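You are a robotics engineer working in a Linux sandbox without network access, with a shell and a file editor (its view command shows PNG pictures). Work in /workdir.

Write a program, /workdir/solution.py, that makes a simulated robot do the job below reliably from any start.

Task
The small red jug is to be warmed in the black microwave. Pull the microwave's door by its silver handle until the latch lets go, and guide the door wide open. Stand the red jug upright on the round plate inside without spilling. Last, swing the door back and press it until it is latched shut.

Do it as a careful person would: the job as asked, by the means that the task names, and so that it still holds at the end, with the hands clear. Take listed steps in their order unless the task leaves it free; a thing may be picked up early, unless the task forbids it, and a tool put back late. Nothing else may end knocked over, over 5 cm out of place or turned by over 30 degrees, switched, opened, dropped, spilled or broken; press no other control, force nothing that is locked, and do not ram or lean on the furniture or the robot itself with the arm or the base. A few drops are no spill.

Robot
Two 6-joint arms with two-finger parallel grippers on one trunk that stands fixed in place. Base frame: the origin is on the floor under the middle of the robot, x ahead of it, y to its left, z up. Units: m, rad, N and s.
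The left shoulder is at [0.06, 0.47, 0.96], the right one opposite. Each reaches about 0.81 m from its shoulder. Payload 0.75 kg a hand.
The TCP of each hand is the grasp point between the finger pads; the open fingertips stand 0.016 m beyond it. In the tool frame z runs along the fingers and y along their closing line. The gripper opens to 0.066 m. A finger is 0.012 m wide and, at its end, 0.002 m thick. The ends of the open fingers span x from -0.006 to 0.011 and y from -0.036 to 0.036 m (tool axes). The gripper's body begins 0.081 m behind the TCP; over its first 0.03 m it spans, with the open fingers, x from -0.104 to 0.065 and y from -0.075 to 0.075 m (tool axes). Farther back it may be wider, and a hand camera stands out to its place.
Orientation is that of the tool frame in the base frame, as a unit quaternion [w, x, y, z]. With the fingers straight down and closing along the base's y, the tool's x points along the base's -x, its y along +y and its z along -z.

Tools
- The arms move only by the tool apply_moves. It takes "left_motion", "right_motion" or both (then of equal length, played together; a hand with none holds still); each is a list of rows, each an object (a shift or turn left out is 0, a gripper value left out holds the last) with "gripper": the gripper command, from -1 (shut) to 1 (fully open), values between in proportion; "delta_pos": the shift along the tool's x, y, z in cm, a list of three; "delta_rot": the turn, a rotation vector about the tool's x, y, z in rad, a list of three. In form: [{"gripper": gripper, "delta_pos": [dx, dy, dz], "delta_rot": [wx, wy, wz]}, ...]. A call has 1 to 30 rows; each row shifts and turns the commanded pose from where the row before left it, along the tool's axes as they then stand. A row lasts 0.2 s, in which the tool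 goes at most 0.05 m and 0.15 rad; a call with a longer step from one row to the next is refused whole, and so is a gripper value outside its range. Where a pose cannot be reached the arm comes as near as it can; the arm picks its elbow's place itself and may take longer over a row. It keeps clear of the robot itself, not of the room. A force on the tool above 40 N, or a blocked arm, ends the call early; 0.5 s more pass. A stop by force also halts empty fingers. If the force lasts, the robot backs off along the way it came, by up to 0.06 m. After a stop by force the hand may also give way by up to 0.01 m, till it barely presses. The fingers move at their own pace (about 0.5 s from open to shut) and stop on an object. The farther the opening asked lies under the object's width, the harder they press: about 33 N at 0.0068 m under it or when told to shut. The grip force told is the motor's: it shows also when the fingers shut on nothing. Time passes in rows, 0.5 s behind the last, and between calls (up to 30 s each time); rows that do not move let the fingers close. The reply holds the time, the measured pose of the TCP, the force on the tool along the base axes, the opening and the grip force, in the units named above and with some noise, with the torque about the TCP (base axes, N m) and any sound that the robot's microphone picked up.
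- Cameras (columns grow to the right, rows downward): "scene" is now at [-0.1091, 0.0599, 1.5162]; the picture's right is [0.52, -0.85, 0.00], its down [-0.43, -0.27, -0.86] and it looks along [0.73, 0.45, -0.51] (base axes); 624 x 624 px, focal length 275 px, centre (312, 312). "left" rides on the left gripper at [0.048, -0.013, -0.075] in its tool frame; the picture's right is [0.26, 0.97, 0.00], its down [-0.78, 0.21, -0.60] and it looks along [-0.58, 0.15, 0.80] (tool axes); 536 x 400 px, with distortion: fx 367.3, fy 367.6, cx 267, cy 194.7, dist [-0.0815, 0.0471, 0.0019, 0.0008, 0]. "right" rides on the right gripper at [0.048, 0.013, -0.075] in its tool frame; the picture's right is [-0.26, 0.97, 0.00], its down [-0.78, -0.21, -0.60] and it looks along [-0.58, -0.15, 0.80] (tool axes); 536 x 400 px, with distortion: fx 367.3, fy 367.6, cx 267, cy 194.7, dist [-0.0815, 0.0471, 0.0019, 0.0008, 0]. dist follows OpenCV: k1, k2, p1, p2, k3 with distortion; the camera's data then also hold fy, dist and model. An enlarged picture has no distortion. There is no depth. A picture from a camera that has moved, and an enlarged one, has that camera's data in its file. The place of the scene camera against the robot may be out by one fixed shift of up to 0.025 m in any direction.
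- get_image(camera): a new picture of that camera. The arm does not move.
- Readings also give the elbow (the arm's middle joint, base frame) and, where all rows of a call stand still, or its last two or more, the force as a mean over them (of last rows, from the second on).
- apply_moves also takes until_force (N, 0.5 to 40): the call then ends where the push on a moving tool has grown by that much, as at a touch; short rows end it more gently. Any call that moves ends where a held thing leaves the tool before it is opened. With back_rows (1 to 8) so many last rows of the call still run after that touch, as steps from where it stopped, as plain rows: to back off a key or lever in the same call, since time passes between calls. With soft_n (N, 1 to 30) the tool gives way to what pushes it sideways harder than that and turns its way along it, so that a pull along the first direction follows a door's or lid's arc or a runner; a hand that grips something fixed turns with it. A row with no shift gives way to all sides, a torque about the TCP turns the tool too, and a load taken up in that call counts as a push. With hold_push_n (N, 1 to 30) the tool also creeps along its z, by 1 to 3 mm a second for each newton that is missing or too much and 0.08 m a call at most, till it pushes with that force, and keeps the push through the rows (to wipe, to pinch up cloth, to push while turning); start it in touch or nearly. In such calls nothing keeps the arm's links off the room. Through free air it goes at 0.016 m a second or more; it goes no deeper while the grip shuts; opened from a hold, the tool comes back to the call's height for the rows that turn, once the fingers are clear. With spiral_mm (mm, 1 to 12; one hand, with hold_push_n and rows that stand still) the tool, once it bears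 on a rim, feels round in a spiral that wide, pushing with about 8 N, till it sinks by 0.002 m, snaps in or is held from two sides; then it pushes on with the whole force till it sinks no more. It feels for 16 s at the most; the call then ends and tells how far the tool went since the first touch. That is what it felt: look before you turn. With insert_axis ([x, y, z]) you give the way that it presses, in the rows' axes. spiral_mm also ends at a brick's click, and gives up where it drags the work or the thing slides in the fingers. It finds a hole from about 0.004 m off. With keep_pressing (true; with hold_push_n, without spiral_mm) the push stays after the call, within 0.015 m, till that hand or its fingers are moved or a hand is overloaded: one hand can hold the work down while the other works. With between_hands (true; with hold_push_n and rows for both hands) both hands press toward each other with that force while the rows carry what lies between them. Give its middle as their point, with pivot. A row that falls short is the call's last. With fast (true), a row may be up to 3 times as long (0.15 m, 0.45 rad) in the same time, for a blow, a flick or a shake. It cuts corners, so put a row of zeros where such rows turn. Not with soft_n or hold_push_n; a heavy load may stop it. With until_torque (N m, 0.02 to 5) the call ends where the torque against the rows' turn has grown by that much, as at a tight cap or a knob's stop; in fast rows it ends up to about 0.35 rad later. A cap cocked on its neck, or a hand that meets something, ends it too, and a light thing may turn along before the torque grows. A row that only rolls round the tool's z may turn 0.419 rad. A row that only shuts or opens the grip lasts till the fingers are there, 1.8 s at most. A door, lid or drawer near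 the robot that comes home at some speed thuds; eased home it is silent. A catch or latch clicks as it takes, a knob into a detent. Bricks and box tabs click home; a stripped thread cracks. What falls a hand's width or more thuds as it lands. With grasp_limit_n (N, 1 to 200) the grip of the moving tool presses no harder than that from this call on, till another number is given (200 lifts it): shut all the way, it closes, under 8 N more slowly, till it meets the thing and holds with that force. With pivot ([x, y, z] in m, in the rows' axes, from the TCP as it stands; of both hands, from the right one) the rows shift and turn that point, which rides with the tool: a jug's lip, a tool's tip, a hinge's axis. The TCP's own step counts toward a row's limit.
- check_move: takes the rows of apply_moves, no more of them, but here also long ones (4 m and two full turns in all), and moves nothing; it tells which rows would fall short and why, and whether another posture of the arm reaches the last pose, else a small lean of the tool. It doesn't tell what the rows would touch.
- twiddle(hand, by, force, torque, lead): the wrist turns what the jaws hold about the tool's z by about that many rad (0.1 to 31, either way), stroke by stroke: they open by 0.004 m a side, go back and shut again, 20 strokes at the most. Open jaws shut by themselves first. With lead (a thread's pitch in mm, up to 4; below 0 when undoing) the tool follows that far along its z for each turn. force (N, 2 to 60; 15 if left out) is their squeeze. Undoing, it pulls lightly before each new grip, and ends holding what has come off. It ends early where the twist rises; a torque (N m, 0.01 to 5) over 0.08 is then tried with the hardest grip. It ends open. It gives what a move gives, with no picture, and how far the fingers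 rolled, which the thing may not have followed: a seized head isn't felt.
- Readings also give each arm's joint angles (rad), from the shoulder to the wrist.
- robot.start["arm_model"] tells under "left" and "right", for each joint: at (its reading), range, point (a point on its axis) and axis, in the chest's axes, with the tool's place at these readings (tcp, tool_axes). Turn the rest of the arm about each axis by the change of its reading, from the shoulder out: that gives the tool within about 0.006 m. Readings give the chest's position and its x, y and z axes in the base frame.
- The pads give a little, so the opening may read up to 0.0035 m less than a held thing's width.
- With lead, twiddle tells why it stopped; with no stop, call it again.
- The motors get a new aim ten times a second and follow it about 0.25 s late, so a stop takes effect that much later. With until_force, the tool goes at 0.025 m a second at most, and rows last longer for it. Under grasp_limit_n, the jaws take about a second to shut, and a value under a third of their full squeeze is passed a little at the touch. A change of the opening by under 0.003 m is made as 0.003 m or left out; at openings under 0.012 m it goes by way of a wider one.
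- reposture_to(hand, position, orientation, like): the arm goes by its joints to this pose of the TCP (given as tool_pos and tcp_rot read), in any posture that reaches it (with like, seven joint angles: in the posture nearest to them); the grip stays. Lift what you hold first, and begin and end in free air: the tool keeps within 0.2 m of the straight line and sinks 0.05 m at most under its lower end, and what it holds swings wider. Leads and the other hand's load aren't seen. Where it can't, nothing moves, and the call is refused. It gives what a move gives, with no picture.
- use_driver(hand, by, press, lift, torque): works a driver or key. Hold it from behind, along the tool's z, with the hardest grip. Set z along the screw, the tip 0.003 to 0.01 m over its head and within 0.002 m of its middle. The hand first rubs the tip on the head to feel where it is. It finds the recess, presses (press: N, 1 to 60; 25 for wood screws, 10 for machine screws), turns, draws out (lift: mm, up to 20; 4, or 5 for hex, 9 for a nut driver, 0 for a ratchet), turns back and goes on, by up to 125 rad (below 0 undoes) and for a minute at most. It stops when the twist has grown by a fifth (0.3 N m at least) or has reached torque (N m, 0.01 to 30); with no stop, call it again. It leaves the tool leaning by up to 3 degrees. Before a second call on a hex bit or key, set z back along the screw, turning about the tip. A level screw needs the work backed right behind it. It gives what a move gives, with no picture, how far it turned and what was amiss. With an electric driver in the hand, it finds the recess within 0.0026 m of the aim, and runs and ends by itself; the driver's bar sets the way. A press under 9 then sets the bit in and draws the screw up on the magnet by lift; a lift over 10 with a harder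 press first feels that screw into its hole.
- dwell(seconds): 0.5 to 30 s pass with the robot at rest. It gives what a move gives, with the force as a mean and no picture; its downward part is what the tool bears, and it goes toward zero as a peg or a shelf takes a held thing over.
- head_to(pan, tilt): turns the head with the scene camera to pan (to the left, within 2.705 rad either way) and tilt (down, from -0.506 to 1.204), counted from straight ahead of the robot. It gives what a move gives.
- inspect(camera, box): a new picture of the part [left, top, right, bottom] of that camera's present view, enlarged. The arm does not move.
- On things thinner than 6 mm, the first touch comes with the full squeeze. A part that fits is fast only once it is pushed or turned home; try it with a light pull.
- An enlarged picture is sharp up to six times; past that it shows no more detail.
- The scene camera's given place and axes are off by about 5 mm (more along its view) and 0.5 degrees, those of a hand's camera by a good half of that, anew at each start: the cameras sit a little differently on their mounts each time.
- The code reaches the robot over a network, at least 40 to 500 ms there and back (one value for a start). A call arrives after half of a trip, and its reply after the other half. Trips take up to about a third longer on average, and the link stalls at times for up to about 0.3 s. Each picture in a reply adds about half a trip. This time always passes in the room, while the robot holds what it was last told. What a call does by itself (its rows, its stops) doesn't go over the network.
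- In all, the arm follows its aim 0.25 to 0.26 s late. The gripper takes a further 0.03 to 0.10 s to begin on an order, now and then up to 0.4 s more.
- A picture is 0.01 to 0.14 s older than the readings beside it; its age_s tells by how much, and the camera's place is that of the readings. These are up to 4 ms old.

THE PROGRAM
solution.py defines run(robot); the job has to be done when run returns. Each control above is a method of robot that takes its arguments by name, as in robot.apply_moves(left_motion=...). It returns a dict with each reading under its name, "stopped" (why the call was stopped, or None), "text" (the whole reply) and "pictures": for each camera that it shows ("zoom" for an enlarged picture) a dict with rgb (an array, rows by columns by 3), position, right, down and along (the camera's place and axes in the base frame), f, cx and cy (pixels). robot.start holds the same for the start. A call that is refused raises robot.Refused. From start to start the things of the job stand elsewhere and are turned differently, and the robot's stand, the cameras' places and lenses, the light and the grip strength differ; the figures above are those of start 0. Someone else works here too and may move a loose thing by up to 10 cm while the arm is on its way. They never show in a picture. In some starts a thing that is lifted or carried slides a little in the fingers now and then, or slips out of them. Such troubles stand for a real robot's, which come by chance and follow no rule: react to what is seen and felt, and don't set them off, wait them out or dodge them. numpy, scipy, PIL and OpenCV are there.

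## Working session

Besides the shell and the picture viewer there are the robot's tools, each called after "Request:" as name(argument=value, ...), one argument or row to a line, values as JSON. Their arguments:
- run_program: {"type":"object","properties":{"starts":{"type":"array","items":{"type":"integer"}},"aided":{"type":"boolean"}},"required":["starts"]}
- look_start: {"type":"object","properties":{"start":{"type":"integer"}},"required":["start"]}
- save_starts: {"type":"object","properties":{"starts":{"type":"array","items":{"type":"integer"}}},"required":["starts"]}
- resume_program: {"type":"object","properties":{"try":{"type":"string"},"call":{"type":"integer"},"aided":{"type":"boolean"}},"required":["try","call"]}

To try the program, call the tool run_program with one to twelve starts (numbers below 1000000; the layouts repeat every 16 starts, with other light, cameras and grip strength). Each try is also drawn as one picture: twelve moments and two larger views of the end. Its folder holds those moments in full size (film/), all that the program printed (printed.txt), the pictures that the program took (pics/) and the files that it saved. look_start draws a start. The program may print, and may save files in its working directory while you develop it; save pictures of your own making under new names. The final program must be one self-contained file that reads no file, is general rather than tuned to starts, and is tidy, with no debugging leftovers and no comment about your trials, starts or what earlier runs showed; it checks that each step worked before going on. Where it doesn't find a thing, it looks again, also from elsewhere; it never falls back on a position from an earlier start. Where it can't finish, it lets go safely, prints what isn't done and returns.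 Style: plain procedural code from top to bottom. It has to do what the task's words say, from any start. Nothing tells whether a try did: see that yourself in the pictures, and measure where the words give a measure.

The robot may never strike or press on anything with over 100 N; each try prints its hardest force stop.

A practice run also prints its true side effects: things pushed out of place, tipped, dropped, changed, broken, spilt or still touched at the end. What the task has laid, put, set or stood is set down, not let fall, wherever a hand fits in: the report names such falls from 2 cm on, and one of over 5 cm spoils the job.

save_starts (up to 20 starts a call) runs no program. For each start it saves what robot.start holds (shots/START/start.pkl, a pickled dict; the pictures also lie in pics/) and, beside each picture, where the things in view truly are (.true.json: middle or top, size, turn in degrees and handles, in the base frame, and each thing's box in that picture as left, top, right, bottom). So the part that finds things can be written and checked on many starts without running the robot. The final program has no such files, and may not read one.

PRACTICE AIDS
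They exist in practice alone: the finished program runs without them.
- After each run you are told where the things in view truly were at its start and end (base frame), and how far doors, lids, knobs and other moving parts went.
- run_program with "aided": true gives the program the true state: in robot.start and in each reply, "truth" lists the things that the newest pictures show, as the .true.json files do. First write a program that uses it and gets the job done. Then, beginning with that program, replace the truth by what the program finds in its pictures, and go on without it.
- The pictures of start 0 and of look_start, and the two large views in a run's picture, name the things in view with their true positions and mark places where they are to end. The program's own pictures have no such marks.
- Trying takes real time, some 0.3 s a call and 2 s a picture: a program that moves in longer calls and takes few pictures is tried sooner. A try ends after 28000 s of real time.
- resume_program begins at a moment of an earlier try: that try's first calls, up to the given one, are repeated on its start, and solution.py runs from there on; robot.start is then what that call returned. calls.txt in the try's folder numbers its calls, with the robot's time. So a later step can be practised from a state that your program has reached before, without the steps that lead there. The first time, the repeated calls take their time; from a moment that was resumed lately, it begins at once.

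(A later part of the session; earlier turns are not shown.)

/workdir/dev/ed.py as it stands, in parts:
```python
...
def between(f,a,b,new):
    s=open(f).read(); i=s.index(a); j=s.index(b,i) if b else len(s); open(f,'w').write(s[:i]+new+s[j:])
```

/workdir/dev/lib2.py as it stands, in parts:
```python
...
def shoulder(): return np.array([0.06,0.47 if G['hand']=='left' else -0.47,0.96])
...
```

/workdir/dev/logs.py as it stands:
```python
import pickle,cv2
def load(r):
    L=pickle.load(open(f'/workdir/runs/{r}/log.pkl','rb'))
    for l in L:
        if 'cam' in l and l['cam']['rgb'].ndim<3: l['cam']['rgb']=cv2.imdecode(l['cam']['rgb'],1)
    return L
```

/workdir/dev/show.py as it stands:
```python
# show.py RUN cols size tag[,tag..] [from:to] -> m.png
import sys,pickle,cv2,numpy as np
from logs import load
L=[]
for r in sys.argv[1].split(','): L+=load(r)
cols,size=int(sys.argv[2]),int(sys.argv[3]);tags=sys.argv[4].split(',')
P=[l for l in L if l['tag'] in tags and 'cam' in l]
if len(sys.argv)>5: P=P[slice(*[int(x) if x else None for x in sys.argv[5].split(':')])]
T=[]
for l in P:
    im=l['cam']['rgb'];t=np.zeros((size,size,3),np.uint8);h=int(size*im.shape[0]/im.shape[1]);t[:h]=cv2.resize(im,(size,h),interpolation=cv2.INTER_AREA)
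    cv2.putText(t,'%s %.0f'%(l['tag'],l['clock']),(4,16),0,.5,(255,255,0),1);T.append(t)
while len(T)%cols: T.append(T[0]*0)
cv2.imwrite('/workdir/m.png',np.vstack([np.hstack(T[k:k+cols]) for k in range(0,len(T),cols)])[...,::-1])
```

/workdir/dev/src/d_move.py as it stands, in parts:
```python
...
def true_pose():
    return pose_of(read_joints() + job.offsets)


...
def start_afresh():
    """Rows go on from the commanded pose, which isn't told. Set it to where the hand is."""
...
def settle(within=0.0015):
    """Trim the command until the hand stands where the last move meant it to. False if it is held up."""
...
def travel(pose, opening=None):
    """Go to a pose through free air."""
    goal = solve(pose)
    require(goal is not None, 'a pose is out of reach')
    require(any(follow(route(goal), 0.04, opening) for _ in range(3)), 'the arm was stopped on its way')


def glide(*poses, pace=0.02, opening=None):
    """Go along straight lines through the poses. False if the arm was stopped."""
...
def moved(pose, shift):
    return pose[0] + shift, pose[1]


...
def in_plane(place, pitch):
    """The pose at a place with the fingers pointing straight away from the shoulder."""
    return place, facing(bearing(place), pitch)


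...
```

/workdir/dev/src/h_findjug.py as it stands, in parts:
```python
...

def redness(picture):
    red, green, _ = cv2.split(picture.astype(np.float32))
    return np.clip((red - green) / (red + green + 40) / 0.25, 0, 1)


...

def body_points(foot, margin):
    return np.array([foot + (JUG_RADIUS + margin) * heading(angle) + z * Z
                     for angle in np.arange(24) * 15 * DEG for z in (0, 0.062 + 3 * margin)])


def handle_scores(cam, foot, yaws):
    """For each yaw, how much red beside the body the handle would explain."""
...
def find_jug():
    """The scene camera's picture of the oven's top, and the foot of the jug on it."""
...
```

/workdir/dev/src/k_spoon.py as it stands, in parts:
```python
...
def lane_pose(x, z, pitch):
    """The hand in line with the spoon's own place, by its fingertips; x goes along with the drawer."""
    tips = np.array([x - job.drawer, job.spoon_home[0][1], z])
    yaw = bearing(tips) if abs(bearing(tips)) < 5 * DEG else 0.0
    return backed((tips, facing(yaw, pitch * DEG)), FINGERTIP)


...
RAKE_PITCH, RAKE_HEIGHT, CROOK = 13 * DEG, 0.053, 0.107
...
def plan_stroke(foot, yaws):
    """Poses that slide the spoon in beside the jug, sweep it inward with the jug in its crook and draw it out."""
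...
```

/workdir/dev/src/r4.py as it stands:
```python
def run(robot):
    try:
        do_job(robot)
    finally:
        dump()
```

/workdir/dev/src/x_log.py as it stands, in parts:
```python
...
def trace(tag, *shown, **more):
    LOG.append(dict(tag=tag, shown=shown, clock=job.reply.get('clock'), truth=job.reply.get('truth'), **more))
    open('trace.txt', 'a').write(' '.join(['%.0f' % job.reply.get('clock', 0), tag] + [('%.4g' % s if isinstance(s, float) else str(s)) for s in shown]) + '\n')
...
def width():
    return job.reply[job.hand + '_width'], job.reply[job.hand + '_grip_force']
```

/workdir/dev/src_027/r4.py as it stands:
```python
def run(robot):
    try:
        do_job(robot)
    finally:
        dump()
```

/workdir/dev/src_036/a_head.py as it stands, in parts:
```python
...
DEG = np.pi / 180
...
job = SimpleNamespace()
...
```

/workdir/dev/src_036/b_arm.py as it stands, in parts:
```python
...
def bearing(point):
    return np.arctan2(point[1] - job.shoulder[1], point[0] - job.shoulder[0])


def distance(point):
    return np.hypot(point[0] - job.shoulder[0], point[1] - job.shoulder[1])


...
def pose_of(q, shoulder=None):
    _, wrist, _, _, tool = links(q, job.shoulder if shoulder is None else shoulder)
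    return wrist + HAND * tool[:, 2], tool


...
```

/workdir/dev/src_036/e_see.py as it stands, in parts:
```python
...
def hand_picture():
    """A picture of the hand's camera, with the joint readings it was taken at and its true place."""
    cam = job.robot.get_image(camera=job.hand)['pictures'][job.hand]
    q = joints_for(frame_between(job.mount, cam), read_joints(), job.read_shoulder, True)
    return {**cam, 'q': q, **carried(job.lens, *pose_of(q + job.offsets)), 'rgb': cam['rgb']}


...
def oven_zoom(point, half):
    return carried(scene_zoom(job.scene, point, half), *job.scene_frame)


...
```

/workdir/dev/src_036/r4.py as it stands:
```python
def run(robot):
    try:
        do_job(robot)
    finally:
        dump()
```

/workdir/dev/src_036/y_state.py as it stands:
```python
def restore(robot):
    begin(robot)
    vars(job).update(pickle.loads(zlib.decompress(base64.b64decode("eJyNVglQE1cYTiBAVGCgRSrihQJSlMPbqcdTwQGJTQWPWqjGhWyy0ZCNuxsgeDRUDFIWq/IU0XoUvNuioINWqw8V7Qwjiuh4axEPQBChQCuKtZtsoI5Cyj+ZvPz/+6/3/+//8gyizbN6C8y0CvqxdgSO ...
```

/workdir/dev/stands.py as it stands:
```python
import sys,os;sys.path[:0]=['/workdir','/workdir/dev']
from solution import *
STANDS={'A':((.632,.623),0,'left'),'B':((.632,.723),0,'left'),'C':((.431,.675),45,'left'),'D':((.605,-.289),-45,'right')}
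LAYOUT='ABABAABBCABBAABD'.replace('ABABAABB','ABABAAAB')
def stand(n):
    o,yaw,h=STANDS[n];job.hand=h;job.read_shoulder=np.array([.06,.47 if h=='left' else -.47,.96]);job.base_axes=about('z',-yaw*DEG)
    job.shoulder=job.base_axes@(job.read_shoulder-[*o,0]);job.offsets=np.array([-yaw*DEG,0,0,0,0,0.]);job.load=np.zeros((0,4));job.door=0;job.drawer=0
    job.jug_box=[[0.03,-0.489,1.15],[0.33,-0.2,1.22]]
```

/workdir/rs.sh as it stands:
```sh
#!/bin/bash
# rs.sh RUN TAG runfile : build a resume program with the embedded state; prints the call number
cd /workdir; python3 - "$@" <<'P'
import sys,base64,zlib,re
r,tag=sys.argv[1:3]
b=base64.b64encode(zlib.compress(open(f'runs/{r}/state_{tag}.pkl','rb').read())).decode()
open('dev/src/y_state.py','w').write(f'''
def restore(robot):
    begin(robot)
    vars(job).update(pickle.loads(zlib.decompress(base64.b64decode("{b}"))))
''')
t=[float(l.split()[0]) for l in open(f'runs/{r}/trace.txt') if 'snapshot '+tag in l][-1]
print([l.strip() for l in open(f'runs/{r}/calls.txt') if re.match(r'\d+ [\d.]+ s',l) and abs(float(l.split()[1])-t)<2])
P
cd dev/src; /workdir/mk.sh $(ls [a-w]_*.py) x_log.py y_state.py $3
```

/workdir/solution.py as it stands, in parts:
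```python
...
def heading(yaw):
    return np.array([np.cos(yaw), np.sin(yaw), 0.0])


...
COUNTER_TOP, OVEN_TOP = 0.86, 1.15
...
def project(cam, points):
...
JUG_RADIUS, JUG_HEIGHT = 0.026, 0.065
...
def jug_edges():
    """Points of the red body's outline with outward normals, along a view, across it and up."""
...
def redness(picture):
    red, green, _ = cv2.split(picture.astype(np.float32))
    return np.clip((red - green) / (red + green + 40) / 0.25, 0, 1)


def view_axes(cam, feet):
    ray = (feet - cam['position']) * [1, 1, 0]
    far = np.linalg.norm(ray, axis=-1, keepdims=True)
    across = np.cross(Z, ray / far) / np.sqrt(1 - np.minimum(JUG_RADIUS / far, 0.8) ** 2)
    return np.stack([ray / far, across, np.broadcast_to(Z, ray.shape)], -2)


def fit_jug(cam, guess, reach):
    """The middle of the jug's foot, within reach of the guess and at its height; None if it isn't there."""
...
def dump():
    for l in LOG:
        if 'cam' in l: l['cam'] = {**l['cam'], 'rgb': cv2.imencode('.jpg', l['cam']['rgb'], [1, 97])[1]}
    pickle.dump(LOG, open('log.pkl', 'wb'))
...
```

View /workdir/m.png

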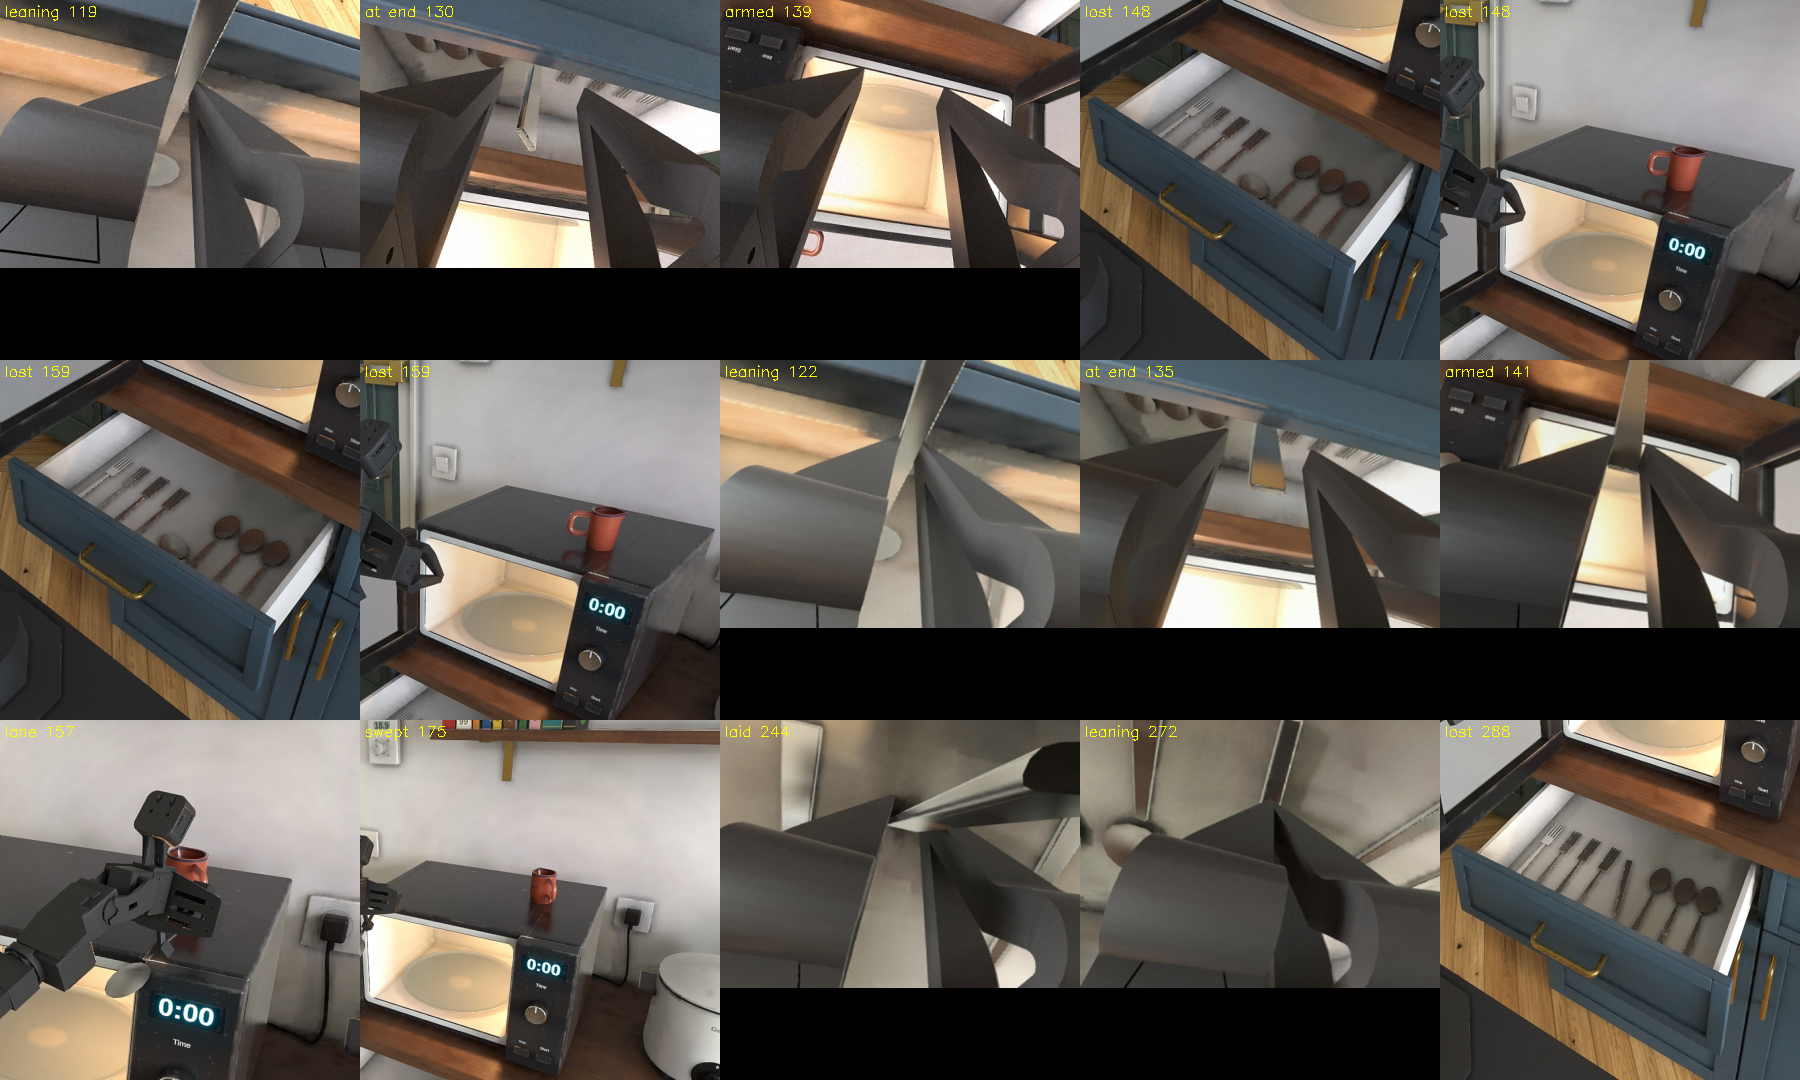

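```bash
cd /workdir/runs; for s in 76 64; do echo == $s; sed -n '/snapshot armed/,$p' 037_start$s/trace.txt | grep -E "^[0-9]+ (jug|stroke|ahead|plan|cut|FAILED|lane|swept|turned|released|inside|yaw|like|at jug|no line)" | sed -E 's/; the commanded pose is now.*\] ([0-9]+) / \1 /' | cut -c1-150 | head -44; done; cd ../dev; python3 - <<'E'
from logs import load
import cv2,numpy as np
T=[]
for r,tags,sl in (('037_start69',('jug','ahead'),slice(0,7)),('037_start76',('lane','swept'),slice(0,8))):
    for l in [l for l in load(r) if l['tag'] in tags][sl]:
        im=l['cam']['rgb'];t=np.zeros((360,360,3),np.uint8);h=int(360*im.shape[0]/im.shape[1]);t[:h]=cv2.resize(im,(360,h),interpolation=cv2.INTER_AREA)
        cv2.putText(t,'%s %.0f'%(l['tag'],l['clock']),(4,16),0,.5,(255,255,0),1);T.append(t)
while len(T)%5: T.append(T[0]*0)
cv2.imwrite('/workdir/m.png',np.vstack([np.hstack(T[k:k+5]) for k in range(0,len(T),5)])[...,::-1])
E
```

```text
== 76
143 jug [ 0.242 -0.387  1.15 ] True
143 stroke 0.8572 0.831 0.7 1 23.19 0.06202
148 ahead [0.0084 0.0006 0.    ]
155 lane (0.0122, 32.4) [ 0.0013 -0.0006 -0.0022]
175 swept (0.0122, 32.9) [-0.002  -0.0032  0.0029]
181 jug [ 0.2502 -0.1288  1.15  ] True
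181 stroke 0.8325 0.831 0.695 -1 19.27 0.02843
184 ahead None
184 jug [ 0.2502 -0.1288  1.15  ] True
184 stroke 0.8325 0.831 0.695 -1 19.27 0.02843
186 ahead None
186 jug [ 0.2502 -0.1288  1.15  ] True
186 stroke 0.8325 0.831 0.695 -1 19.27 0.02843
187 ahead None
187 jug [ 0.2502 -0.1288  1.15  ] True
187 stroke 0.8325 0.831 0.695 -1 19.27 0.02843
189 ahead None
189 jug [ 0.2502 -0.1288  1.15  ] True
189 stroke 0.8325 0.831 0.695 -1 19.27 0.02843
190 ahead None
190 jug [ 0.2502 -0.1288  1.15  ] True
190 stroke 0.8325 0.831 0.695 -1 19.27 0.02843
192 ahead None
216 jug [ 0.2491 -0.1292  1.15  ] True
220 ahead [-0.0064 -0.0008  0.    ]
220 yaw 1.9356899 156
220 plan [ 0.2491 -0.13    1.15  ] 156 0.8314 None None
267 jug [ 0.2502 -0.1288  1.15  ] True
267 stroke 0.8325 0.831 0.695 -1 19.27 0.02843
276 ahead None
276 jug [ 0.2502 -0.1288  1.15  ] True
276 stroke 0.8325 0.831 0.695 -1 19.27 0.02843
279 ahead None
279 jug [ 0.2502 -0.1288  1.15  ] True
279 stroke 0.8325 0.831 0.695 -1 19.27 0.02843
280 ahead None
280 jug [ 0.2502 -0.1288  1.15  ] True
280 stroke 0.8325 0.831 0.695 -1 19.27 0.02843
282 ahead None
282 jug [ 0.2502 -0.1288  1.15  ] True
282 stroke 0.8325 0.831 0.695 -1 19.27 0.02843
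284 ahead None
284 jug [ 0.2502 -0.1288  1.15  ] True
284 stroke 0.8325 0.831 0.695 -1 19.27 0.02843
== 64
173 jug [ 0.1656 -0.4531  1.15  ] True
173 stroke 0.7927 0.7987 0.66 1 19.07 -0.05623
180 ahead [-0.0072 -0.0014  0.    ]
188 lane (0.0122, 33.1) [0.0003 0.0007 0.0006]
205 swept (0.0122, 32.9) [ 0.0004 -0.      0.004 ]
212 jug [ 0.074  -0.2003  1.15  ] True
243 jug [ 0.1027 -0.1873  1.15  ] True
247 ahead [-0.0012 -0.0014  0.    ]
247 yaw 0.60470116 348
250 ahead [0.0024 0.0006 0.    ]
250 yaw 0.60470116 348
250 plan [ 0.1027 -0.1887  1.15  ] 348 0.6709 None (array([ 0.8731,  0.3307, -0.3584]), array([ 0.072 , -0.1869,  1.19  ]), array([ 0.691 , -0.6278, -
255 like 0.9257
264 like 0.8623
269 at jug [-0.0002  0.0009 -0.0004]
285 turned (0.0474, 32.4) [-0.0007  0.0033 -0.0002]
292 jug [ 0.0707 -0.1808  1.15  ] True
296 ahead [ 0.     -0.0014  0.    ]
296 yaw 2.645355 285
296 plan [ 0.0707 -0.1822  1.15  ] 285 0.6386 [ 0.9194  0.1621 -0.3584] None
298 like 0.9032
301 like 0.8155
306 at jug [ 0.0007 -0.0005 -0.0001]
334 inside (0.0458, 32.7) [ 0.0002  0.0035 -0.0083]
345 released [0.0047 0.0103 0.0055]
349 ahead [ 0.002  -0.0027  0.    ]
379 cut None ["left hand out of reach, approached as far as the arm can: row 5 (row 5: the arm can't take that pose from this posture; short by 0.004 
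```

View /workdir/m.png

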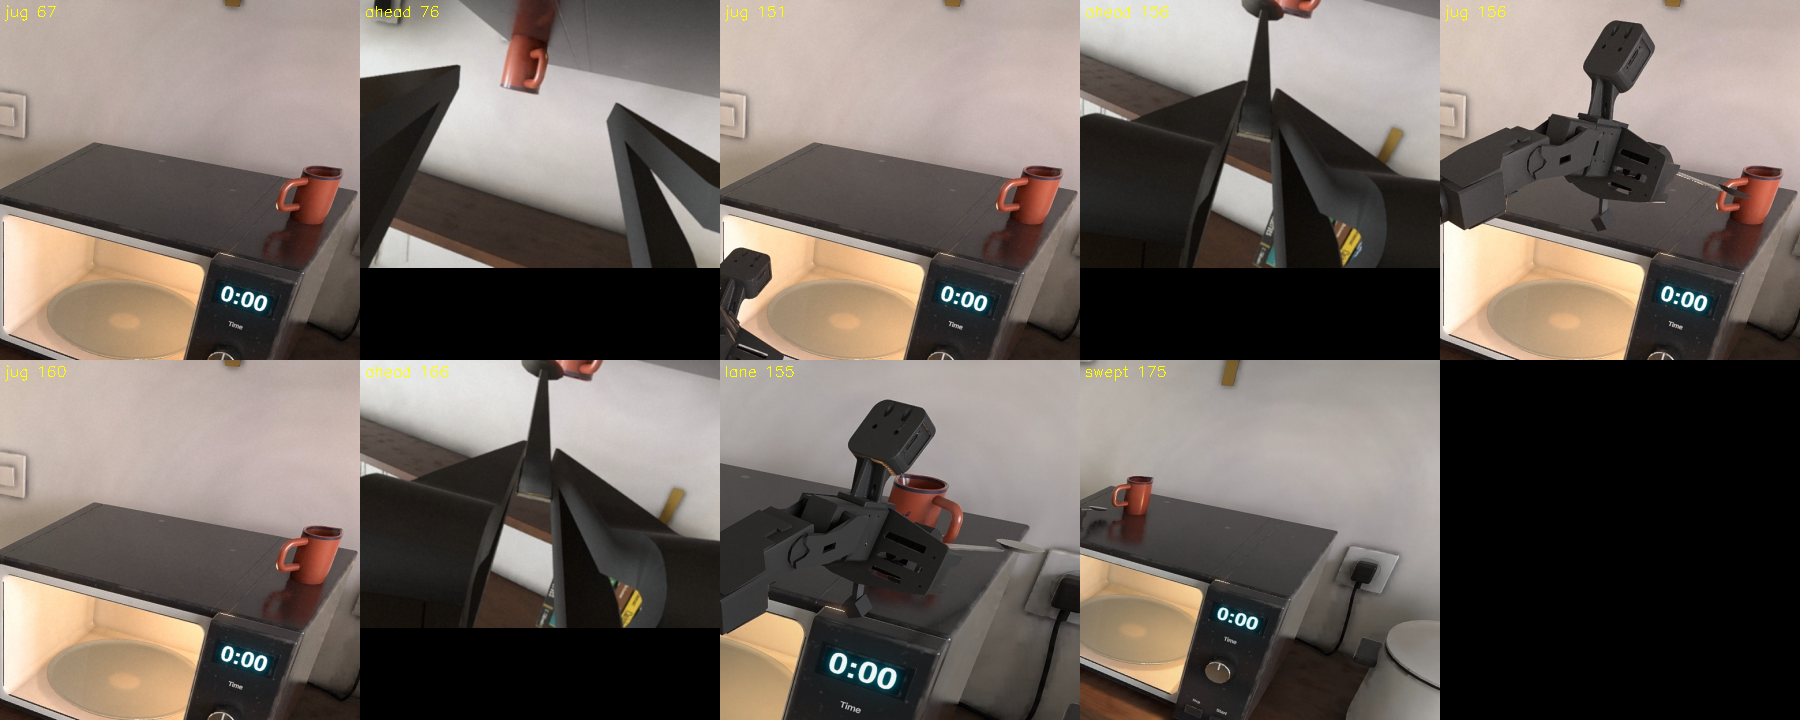

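```bash
cd /workdir; ls -la --time-style=full-iso solution.py runs/037_*/log.pkl runs/037_*/solution.py | awk '{print $7,$9}' | cut -c1-8,19-; nproc; cd dev; cat > t31.py <<'E'
from stands import *
from logs import load
import solution as S
np.set_printoptions(precision=4,suppress=True,linewidth=200)
L=[l for l in load('037_start69') if l['tag']=='jug'][:4]
T=[]
for l in L:
    cam=l['cam'];middle=np.array([0.17,-0.26,OVEN_TOP]);f=fit_jug(cam,middle,.27);print(l['shown'][0],f,cam['position'],cam['f'],cam['rgb'].shape)
    c=project(cam,np.array([.2135,-.4466,1.18])).astype(int);im=cam['rgb'].copy()
    for foot,col in((l['shown'][0],(0,255,0)),(np.array([.2135,-.4466,1.15]),(0,0,255))):
        p,n=jug_edges()
        for u in project(cam,foot+p@view_axes(cam,foot)): cv2.circle(im,tuple(u.astype(int).tolist()),1,col,-1)
    im=np.hstack([im[c[1]-100:c[1]+100,c[0]-100:c[0]+60],np.dstack([255*redness(cam['rgb'])]*3).astype(np.uint8)[c[1]-100:c[1]+100,c[0]-100:c[0]+60]])
    T.append(cv2.resize(im,None,fx=2,fy=2))
cv2.imwrite('/workdir/m.png',np.hstack(T[:2])[...,::-1])
E
python3 t31.py
```

```text
03:59:51 runs/037_start64/log.pkl
03:30:42 runs/037_start64/solution.py
03:54:13 runs/037_start65/log.pkl
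03:30:39 runs/037_start65/solution.py
03:50:03 runs/037_start66/log.pkl
03:32:42 runs/037_start66/solution.py
03:43:06 runs/037_start67/log.pkl
03:30:42 runs/037_start67/solution.py
03:43:38 runs/037_start68/log.pkl
03:31:42 runs/037_start68/solution.py
03:48:04 runs/037_start69/log.pkl
03:30:40 runs/037_start69/solution.py
03:44:56 runs/037_start70/log.pkl
03:31:44 runs/037_start70/solution.py
03:41:44 runs/037_start71/log.pkl
03:31:40 runs/037_start71/solution.py
03:52:16 runs/037_start73/log.pkl
03:32:47 runs/037_start73/solution.py
03:53:41 runs/037_start74/log.pkl
03:31:39 runs/037_start74/solution.py
03:53:05 runs/037_start75/log.pkl
03:32:45 runs/037_start75/solution.py
04:46:19 runs/037_start76/log.pkl
03:32:44 runs/037_start76/solution.py
03:28:45 solution.py
2
[ 0.2135 -0.4466  1.15  ] [ 0.25  -0.441  1.15 ] [-0.7399 -0.5596  1.4829] 997.2 (624, 624, 3)
[ 0.2742 -0.4411  1.15  ] [ 0.2742 -0.4411  1.15  ] [-0.7399 -0.5596  1.4829] 997.2 (624, 624, 3)
[ 0.2746 -0.4407  1.15  ] [ 0.2746 -0.4407  1.15  ] [-0.7399 -0.5596  1.4829] 997.2 (624, 624, 3)
[ 0.25  -0.441  1.15 ] [ 0.269  -0.4375  1.15  ] [-0.7399 -0.5596  1.4829] 997.2 (624, 624, 3)
```

View /workdir/m.png

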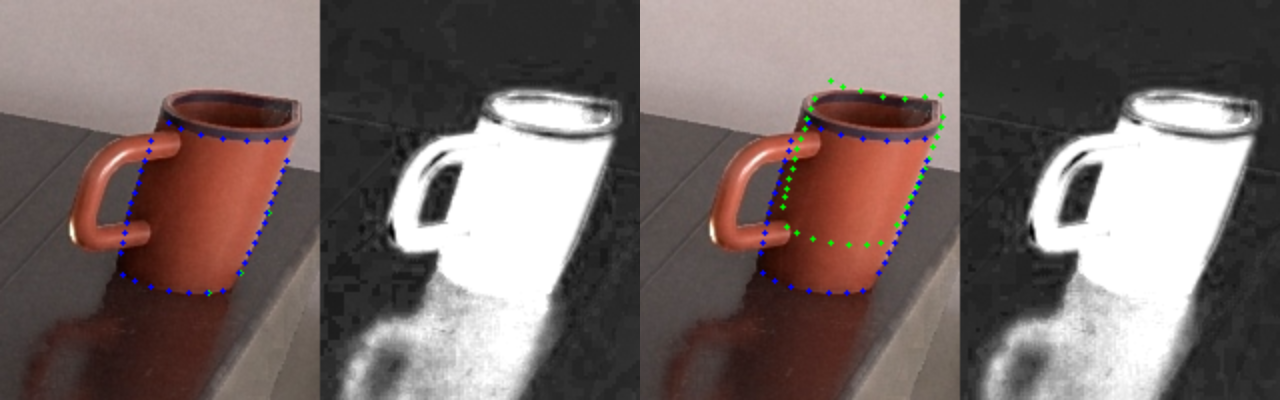

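```bash
cd /workdir/dev; cat > t32.py <<'E'
# collect jug pictures with truth
from logs import load
import numpy as np,pickle,glob,os,cv2
out=[]
for r in sorted(glob.glob('/workdir/runs/0[23]*')):
    n=os.path.basename(r)
    if n<'024' or not os.path.exists(r+'/log.pkl'): continue
    L=pickle.load(open(r+'/log.pkl','rb'))
    f=glob.glob(r+'/state_*.pkl')
    if not f: continue
    st=pickle.load(open(f[0],'rb'));k=0
    for l in L:
        if l['tag'] in('jug','ahead') and 'cam' in l and l['cam']['rgb'].ndim<3:
            k+=1
            if k>14: break
            t=[x for x in (l.get('truth') or []) if 'jug' in x['name']]
            out.append(dict(run=n,tag=l['tag'],clock=l['clock'],cam=l['cam'],shown=l['shown'],foot=l.get('foot'),truth=t,shoulder=st['shoulder']))
pickle.dump(out,open('jugpics.pkl','wb'));print(len(out),sum(o['tag']=='jug' for o in out),sum(bool(o['truth']) for o in out))
E
python3 t32.py; cat > t33.py <<'E'
from stands import *
import solution as S,pickle,time
np.set_printoptions(precision=4,suppress=True,linewidth=200)
exec(open(sys.argv[1]).read())
P=pickle.load(open('jugpics.pkl','rb'));D=[];t0=time.time()
for o in P:
    if o['tag']!='jug' or len(o['shown'])<2 or not o['shown'][1]: continue
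    cam={**o['cam'],'rgb':cv2.imdecode(o['cam']['rgb'],1)}
    f=fit_jug(cam,np.array([0.17,-0.26,OVEN_TOP]),.27);old=o['shown'][0]
    d=None if f is None else view_axes(cam,old)@(f-old)
    if d is None or np.linalg.norm(d)>.005: print(o['run'],round(o['clock']),old,f)
    else: D.append(d)
print(len(D),np.mean(D,0),np.std(D,0),time.time()-t0)
D=[]
for o in P:
    if o['tag']!='ahead' or o['shown'][0] is None: continue
    cam={**o['cam'],'rgb':cv2.imdecode(o['cam']['rgb'],1)}
    f=fit_jug(cam,o['foot'],.012)
    d=None if f is None else view_axes(cam,o['foot'])@(f-o['foot'])
    if d is None or np.linalg.norm(d-o['shown'][0])>.012: print(o['run'],round(o['clock']),o['shown'][0],d)
    if d is not None: D.append(np.r_[d[:2],o['shown'][0][:2]])
print(len(D),np.mean(D,0),np.std(D,0))
E
cat > fj.py <<'E'
def jug_edges():
    """Points of the red body's outline with outward normals, along a view, across it and up."""
    edges = [[0, side * np.interp(z, [0, 0.025], [0.0235, JUG_RADIUS]), z, 0, side, 0]
             for side in (-1, 1) for z in np.linspace(0.004, 0.05, 12)]
    for angle in np.linspace(-1, 1, 7):
        edges.append([*(-0.0235 * heading(angle)), 0, 0, -1])
        edges.append([*(-JUG_RADIUS * heading(angle) + 0.062 * Z), 0, 0, 1])
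        edges.append([*(JUG_RADIUS * heading(angle) + JUG_HEIGHT * Z), 0, 0, 1])
    return np.hsplit(np.array(edges), 2)


def fit_jug(cam, guess, reach):
    """The middle of the jug's foot, within reach of the guess and at its height; None if it isn't there."""
    points, normals = jug_edges()
    colour = cam['rgb'].astype(np.float32) / 255
    # Its mirror image in the oven's top is as red as the jug, but darker.
    layers = np.dstack([redness(cam['rgb']) * np.clip(0.4 + 3 * (colour[..., 0] - colour[..., 1]), 0, 1), colour])
    scale = cam['f'] / np.linalg.norm(guess - cam['position'])
    for step in (0.004, 0.002, 0.0006)[reach < 0.02:]:
        shifts = np.mgrid[-3 * reach:3 * reach:2 * step, -reach:reach:step, 0:1].reshape(3, -1).T
        feet = guess + shifts[np.hypot(*shifts.T[:2]) < max(reach, 0.025)] @ view_axes(cam, guess)
        smooth = cv2.GaussianBlur(layers, (0, 0), max(0.6 * step * scale, 0.8))
        pixels = np.array([project(cam, feet[:, None] + (points + side * step * normals) @ view_axes(cam, feet)) - 0.5
                           for side in (-1, 1)], np.float32)
        inner, outer = (cv2.remap(smooth, spots, None, cv2.INTER_LINEAR) for spots in pixels)
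        shown = np.all((pixels > 0) & (pixels < np.array(smooth.shape[1::-1]) - 1), axis=(0, 3))
        weight = shown / np.maximum(shown.sum(1, keepdims=True), len(points) / 2)
        score = ((inner - outer)[..., 0] * weight).sum(1)
        if step == 0.002 and score.max() < 0.2:
            return None
        if step < 0.004:
            score = 0.3 * score + (np.sqrt(np.linalg.norm((inner - outer)[..., 1:], axis=2)) * weight).sum(1)
        guess, reach = feet[score.argmax()], 3 * step
    return guess
E
python3 t33.py fj.py
```

```text
243 131 243
027_start37 204 [ 0.2791 -0.3366  1.15  ] [ 0.2608 -0.3406  1.15  ]
027_start37 232 [ 0.3654 -0.2506  1.15  ] [ 0.3061 -0.2692  1.15  ]
027_start55 213 [ 0.0736 -0.2279  1.15  ] [ 0.0834 -0.222   1.15  ]
027_start55 230 [ 0.0744 -0.2268  1.15  ] [ 0.0847 -0.222   1.15  ]
037_start64 212 [ 0.074  -0.2003  1.15  ] [ 0.1013 -0.1876  1.15  ]
037_start69 151 [ 0.2742 -0.4411  1.15  ] [ 0.2148 -0.4465  1.15  ]
037_start69 160 [ 0.25  -0.441  1.15 ] [ 0.2148 -0.4465  1.15  ]
037_start69 171 [ 0.25  -0.441  1.15 ] [ 0.2148 -0.4465  1.15  ]
037_start69 178 [ 0.25  -0.441  1.15 ] [ 0.2148 -0.4465  1.15  ]
94 [-0.0001  0.      0.    ] [0.001  0.0003 0.    ] 8.878687381744385
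025_start36 121 [ 0.0012 -0.0027  0.    ] [-0.0164 -0.0001  0.    ]
025_start37 166 [-0.0092  0.0014  0.    ] [-0.0408  0.0032  0.    ]
025_start45 82 [-0.0211  0.0032  0.    ] [0.0028 0.0081 0.    ]
027_start58 65 [-0.0004  0.002   0.    ] [-0.026  -0.0005  0.    ]
037_start65 147 [0.0128 0.0012 0.    ] [-0.01 -0.    0.  ]
037_start76 148 [0.0084 0.0006 0.    ] [-0.014  -0.0006  0.    ]
99 [-0.0045  0.0002 -0.0038  0.0001] [0.0071 0.002  0.006  0.0019]
```

```bash
cd /workdir/runs/037_start71; awk '$2>112 && $2<133' calls.txt | cut -c1-220; ls film pics | head -50; cd ../../dev; python3 - <<'E'
from logs import load
import numpy as np
np.set_printoptions(precision=3,suppress=True,linewidth=200)
for r,a,b in(('037_start71',110,134),('037_start74',110,130)):
  for l in load(r):
    if l['tag']=='move' and a<l['clock']<b: print(round(l['clock'],1),l['w'],l['goal'],l['qm']-l['goal'],l['F'])
    elif a<l['clock']<b: print(l['tag'])
E
```

```text
63 115.4 s apply_moves
64 116.8 s apply_moves
65 117.9 s apply_moves
66 119.1 s apply_moves
67 119.2 s get_image
68 120.1 s apply_moves
69 121.5 s apply_moves
70 124.0 s apply_moves
71 127.3 s apply_moves
72 129.5 s apply_moves
73 130.3 s apply_moves
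74 130.5 s get_image
75 131.6 s apply_moves
film:
00_0s.png
01_10s.png
02_24s.png
03_44s.png
04_61s.png
05_74s.png
06_89s.png
07_101s.png
08_115s.png
09_139s.png
10_159s.png
11_177s.png

pics:
000_left.json
000_left.png
000_right.json
000_right.png
000_scene.json
000_scene.png
007_scene.json
007_scene.png
008_zoom.json
008_zoom.png
012_left.json
012_left.png
014_left.json
014_left.png
016_left.json
016_left.png
019_left.json
019_left.png
021_left.json
021_left.png
024_left.json
024_left.png
026_left.json
026_left.png
042_zoom.json
042_zoom.png
046_left.json
046_left.png
047_zoom.json
047_zoom.png
065_zoom.json
065_zoom.png
067_left.json
067_left.png
083_left.json
115.4 (0.0084, 33.3) [0.    0.655 1.63  0.012 1.55  0.013] [-0.001 -0.093  0.028  0.001 -0.052 -0.002] [-18.0, 0.3, 1.6]
116.8 (0.0084, 33.0) [0.    0.655 1.63  0.012 1.55  0.013] [ 0.001 -0.    -0.001  0.    -0.008  0.002] [-15.2, -0.2, 4.9]
117.9 (0.0084, 32.6) [0.    0.655 1.63  0.012 1.55  0.013] [ 0.     0.004  0.004 -0.    -0.006  0.002] [4.7, 0.0, 2.2]
119.1 (0.0084, 32.9) [0.    0.655 1.63  0.012 1.55  0.013] [ 0.    -0.005 -0.     0.     0.003  0.004] [-1.7, 0.4, -9.2]
settle
leaning
120.1 (0.0084, 33.4) [0.    0.65  1.63  0.013 1.553 0.017] [-0.001 -0.001 -0.002  0.001  0.001 -0.001] [3.6, -0.5, -3.6]
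121.5 (0.0304, 0.0) [0.    0.65  1.63  0.013 1.553 0.017] [-0.    -0.002 -0.001  0.002 -0.001 -0.001] [-3.2, 0.4, -0.5]
124.0 (0.0304, 0.1) [0.    0.264 1.754 0.012 1.467 0.013] [-0.002 -0.008  0.    -0.002  0.003  0.001] [18.6, -0.1, -0.5]
127.3 (0.0345, 0.0) [ 0.    -0.233  2.655  0.012  0.069  0.013] [-0.002 -0.005 -0.002 -0.011  0.012  0.015] [9.1, -0.6, 0.0]
settle
129.5 (0.0345, 0.1) [ 0.001 -0.224  2.784  0.012 -0.069  0.013] [-0.004 -0.001 -0.003  0.005  0.012 -0.011] [1.4, 0.0, 10.8]
130.3 (0.0345, 0.0) [ 0.001 -0.224  2.784  0.012 -0.069  0.013] [-0.002  0.001  0.005 -0.005 -0.009 -0.005] [1.9, -0.1, 9.8]
settle
at end
131.6 (0.0, 23.9) [ 0.001 -0.224  2.784  0.012 -0.069  0.013] [ 0.003  0.003  0.005  0.023 -0.006 -0.027] [-0.1, -1.2, 10.1]
133.5 (0.0339, 0.0) [ 0.001 -0.224  2.784  0.012 -0.069  0.013] [ 0.004  0.003  0.005  0.03  -0.007 -0.033] [-0.3, -0.3, 1.9]
116.5 (0.0087, 33.1) [ 0.002  0.668  1.606  0.003  1.575 -0.011] [-0.001 -0.112  0.039 -0.001 -0.081  0.002] [-15.3, 0.7, 2.1]
118.3 (0.0087, 32.9) [ 0.002  0.668  1.606  0.003  1.575 -0.011] [-0.    -0.004  0.004  0.001 -0.     0.001] [-14.2, -0.2, 3.7]
settle
leaning
119.2 (0.0087, 32.9) [ 0.002  0.664  1.61   0.003  1.575 -0.01 ] [ 0.001  0.001 -0.001 -0.001 -0.002  0.001] [12.0, -1.5, -4.5]
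120.6 (0.0297, 0.1) [ 0.002  0.664  1.61   0.003  1.575 -0.01 ] [-0.    -0.001  0.     0.003 -0.004  0.001] [-0.9, -0.5, 0.4]
122.8 (0.0297, 0.1) [ 0.002  0.279  1.732  0.003  1.489 -0.011] [-0.    -0.005 -0.003  0.005  0.003 -0.003] [17.3, -0.6, -0.8]
126.0 (0.0336, 0.0) [ 0.002 -0.217  2.638  0.003  0.084 -0.011] [ 0.001 -0.002  0.001 -0.014  0.003  0.007] [7.7, 0.7, 1.8]
settle
128.2 (0.0336, 0.1) [ 0.002 -0.207  2.767  0.003 -0.054 -0.011] [-0.     0.003  0.004 -0.007 -0.007  0.003] [0.4, -0.2, 10.0]
settle
at end
129.4 (0.012, 33.0) [ 0.002 -0.207  2.767  0.003 -0.054 -0.011] [ 0.001  0.004  0.004  0.034 -0.005 -0.037] [-2.3, -1.7, 1.9]
```

```bash
cd /workdir/dev/src; PYTHONPATH=.. python3 - <<'E'
from ed import *
new=open('../fj.py').read()
new=new.replace('def jug_edges():','def jug_edges(from_above):').replace('''        edges.append([*(JUG_RADIUS * heading(angle) + JUG_HEIGHT * Z), 0, 0, 1])''','''        if from_above:
            edges.append([*(JUG_RADIUS * heading(angle) + JUG_HEIGHT * Z), 0, 0, 1])''').replace('jug_edges()',"jug_edges(cam['position'][2] - guess[2] > 0.2)")
a,b=new.split('def fit_jug')
between('h_findjug.py','def jug_edges():','def redness',a)
between('h_findjug.py','def fit_jug','def body_points','def fit_jug'+b+'\n\n')
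E
cat > e15.py <<'E'
def run(robot):
    restore(robot)
    try:
        start_afresh()
        def see(tag):
            trace('tell', tag, width(), cam=hand_picture()); trace('tell', tag, cam=oven_zoom(np.array([-job.drawer-.03, -.25, .8]), 40))
        see('open')
        rest = pose_of(job.q)
        glide(moved(rest, 0.05 * Z), lane_pose(0.0, 0.9, 110)); see('up')
        glide(lane_pose(-0.006, 0.912, 90), lane_pose(-0.016, 0.867, 53), opening=0.034); see('over')
        reach(lane_pose(-0.046, 0.842, 53), pace=0.008); see('at')
    finally:
        dump()
E
cd /workdir; ./b.sh r4.py; cd dev; echo > none.py; python3 t33.py none.py | tail -5; cd ..; ./rs.sh 037_start71 drawer e15.py
```

```text
037_start69 178 [ 0.25  -0.441  1.15 ] [ 0.2148 -0.4465  1.15  ]
94 [-0.0001  0.      0.    ] [0.001  0.0003 0.    ] 8.781161785125732
025_start37 166 [-0.0092  0.0014  0.    ] [-0.03    0.0037  0.    ]
037_start76 148 [0.0084 0.0006 0.    ] [0.03   0.0024 0.    ]
99 [-0.0037  0.0002 -0.0038  0.0001] [0.0073 0.0019 0.006  0.0019]
['53 98.7 s apply_moves', '54 98.8 s get_image']
```

Request:
resume_program(
  try="037_start71",
  call=69,
  aided=true,
)

```text
start 71: the program ran to its end; ended at 132 s after 12 calls; force stops 0; side effects: best spoon tipped; best spoon was pushed out of place; sideboard drawer1 was changed; picture: runs/038_start71/film.png
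truly, at the start (base frame, m): microwave door middle [0.646, 0.536, 1.011], turned to 0.0 degrees (shut 0.0, open 100.0); starter culture jug middle [0.771, 0.392, 1.183], turned 109.0 degrees; microwave time dial middle [0.621, 0.292, 1.017], turned to -0.0 degrees (shut 0.0, open 330.0); microwave stop button middle [0.63, 0.314, 0.909], slid to -0.0 (shut 0.0, open 0.002); microwave start button middle [0.63, 0.27, 0.909], slid to -0.0 (shut 0.0, open 0.002)
truly, at the end (base frame, m): microwave door middle [0.445, 0.714, 1.011], turned to 91.6 degrees (shut 0.0, open 100.0); starter culture jug middle [0.771, 0.392, 1.183], turned 109.0 degrees; microwave plate top [0.826, 0.528, 0.912], turned -90.0 degrees; spoon middle [0.389, 0.47, 0.78], turned 4.0 degrees; first sideboard drawer middle [0.511, 0.49, 0.721], slid to 0.2375 (shut 0.0, open 0.32); fork middle [0.492, 0.541, 0.696], turned -1.0 degrees; spoon middle [0.492, 0.426, 0.698], turned 0.0 degrees; spoon middle [0.492, 0.376, 0.698], turned -1.0 degrees; fork middle [0.493, 0.59, 0.696], turned 0.0 degrees; spoon middle [0.493, 0.329, 0.698], turned 1.0 degrees; fork middle [0.493, 0.637, 0.696], turned 0.0 degrees; fork middle [0.492, 0.684, 0.696], turned -1.0 degrees; microwave stop button middle [0.63, 0.314, 0.909], slid to -0.0 (shut 0.0, open 0.002); microwave start button middle [0.63, 0.27, 0.909], slid to -0.0 (shut 0.0, open 0.002); microwave time dial middle [0.621, 0.292, 1.017], turned to -0.0 degrees (shut 0.0, open 330.0)
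truly, parts that move: microwave door turns from 0 (shut) to 100 (open) degrees: 0 at the start, 0 to 91.6 on the way, 91.6 at the end; microwave time dial turns from 0 (shut) to 330 (open) degrees: -0 at the start, -0 to -0 on the way, -0 at the end; microwave stop button slides from 0 (shut) to 2 (open) mm: -0 at the start, -0 to -0 on the way, -0 at the end; microwave start button slides from 0 (shut) to 2 (open) mm: -0 at the start, -0 to -0 on the way, -0 at the end; microwave turntable turns from 0 (shut) to 90 (open) degrees: 0 at the start, 0 to 0 on the way, 0 at the end; rice cooker heat dial turns from 210 (shut) to 0 (open) degrees: 210 at the start, 210 to 210 on the way, 210 at the end; second sideboard drawer slides from 0 (shut) to 320 (open) mm: 0 at the start, 0 to 0 on the way, 0 at the end; first sideboard drawer slides from 0 (shut) to 320 (open) mm: 0 at the start, 0 to 237.5 on the way, 237.5 at the end
```

```bash
cd /workdir/dev; python3 show.py 038_start71 4 450 tell; cat > e16.py <<'E'
E
cat > src/e16.py <<'E'
def run(robot):
    restore(robot)
    try:
        start_afresh()
        cam, foot = find_jug()
        yaws = np.arange(0, 360, 6) * DEG
        scores = handle_scores(cam, foot, yaws)
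        way_in, sweep, way_back = plan_stroke(foot, yaws[scores > scores.max() - 0.15])
        travel(way_in[0]); settle(0.003); glide(*way_in[1:], pace=0.015); settle(0.002)
        def see(k):
            r = job.robot.get_image(camera='scene'); off = np.r_[job.shoulder[:2] - [.06, .47], 0]
            for x in r['truth']:
                if 'jug' in x['name']:
                    c = x['centre'] + off - .017 * heading(x['yaw'] * DEG); print(k, 'jug', round(distance(c), 4), round(bearing(c) / DEG, 1), x['yaw'], x['tilt'])
                if 'spoon' in x['name'] and x['centre'][2] > 1:
                    c = x['centre'] + off; print(k, '   spoon', round(distance(c), 4), round(bearing(c) / DEG, 1), x['yaw'], x['tilt'], x['foot_top_z'], round(distance(true_pose()[0]), 4), true_pose()[0][2].round(4))
            trace('tell', k, cam=hand_picture())
        see(-1)
        for k, p in enumerate(sweep):
            if k == 1:
                for s in (.25, .5, .75):
                    glide(in_plane(sweep[0][0] + s * (p[0] - sweep[0][0]), RAKE_PITCH), pace=.008); see(s)
            glide(p, pace=0.008); see(k)
    finally:
        dump()
E
rm e16.py; cd ..; ./rs.sh 037_start76 armed e16.py; grep -n "snapshot armed" runs/037_start76/trace.txt; awk '$2>138 && $2<146' runs/037_start76/calls.txt
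```

```text
['619 911.3 s apply_moves', '620 911.5 s get_image', '621 911.8 s inspect']
44:143 snapshot armed
97:267 snapshot armed
147:364 snapshot armed
197:455 snapshot armed
247:550 snapshot armed
297:644 snapshot armed
349:738 snapshot armed
399:822 snapshot armed
451:911 snapshot armed
77 138.3 s apply_moves
78 143.2 s apply_moves
79 143.4 s get_image
80 143.6 s inspect
```

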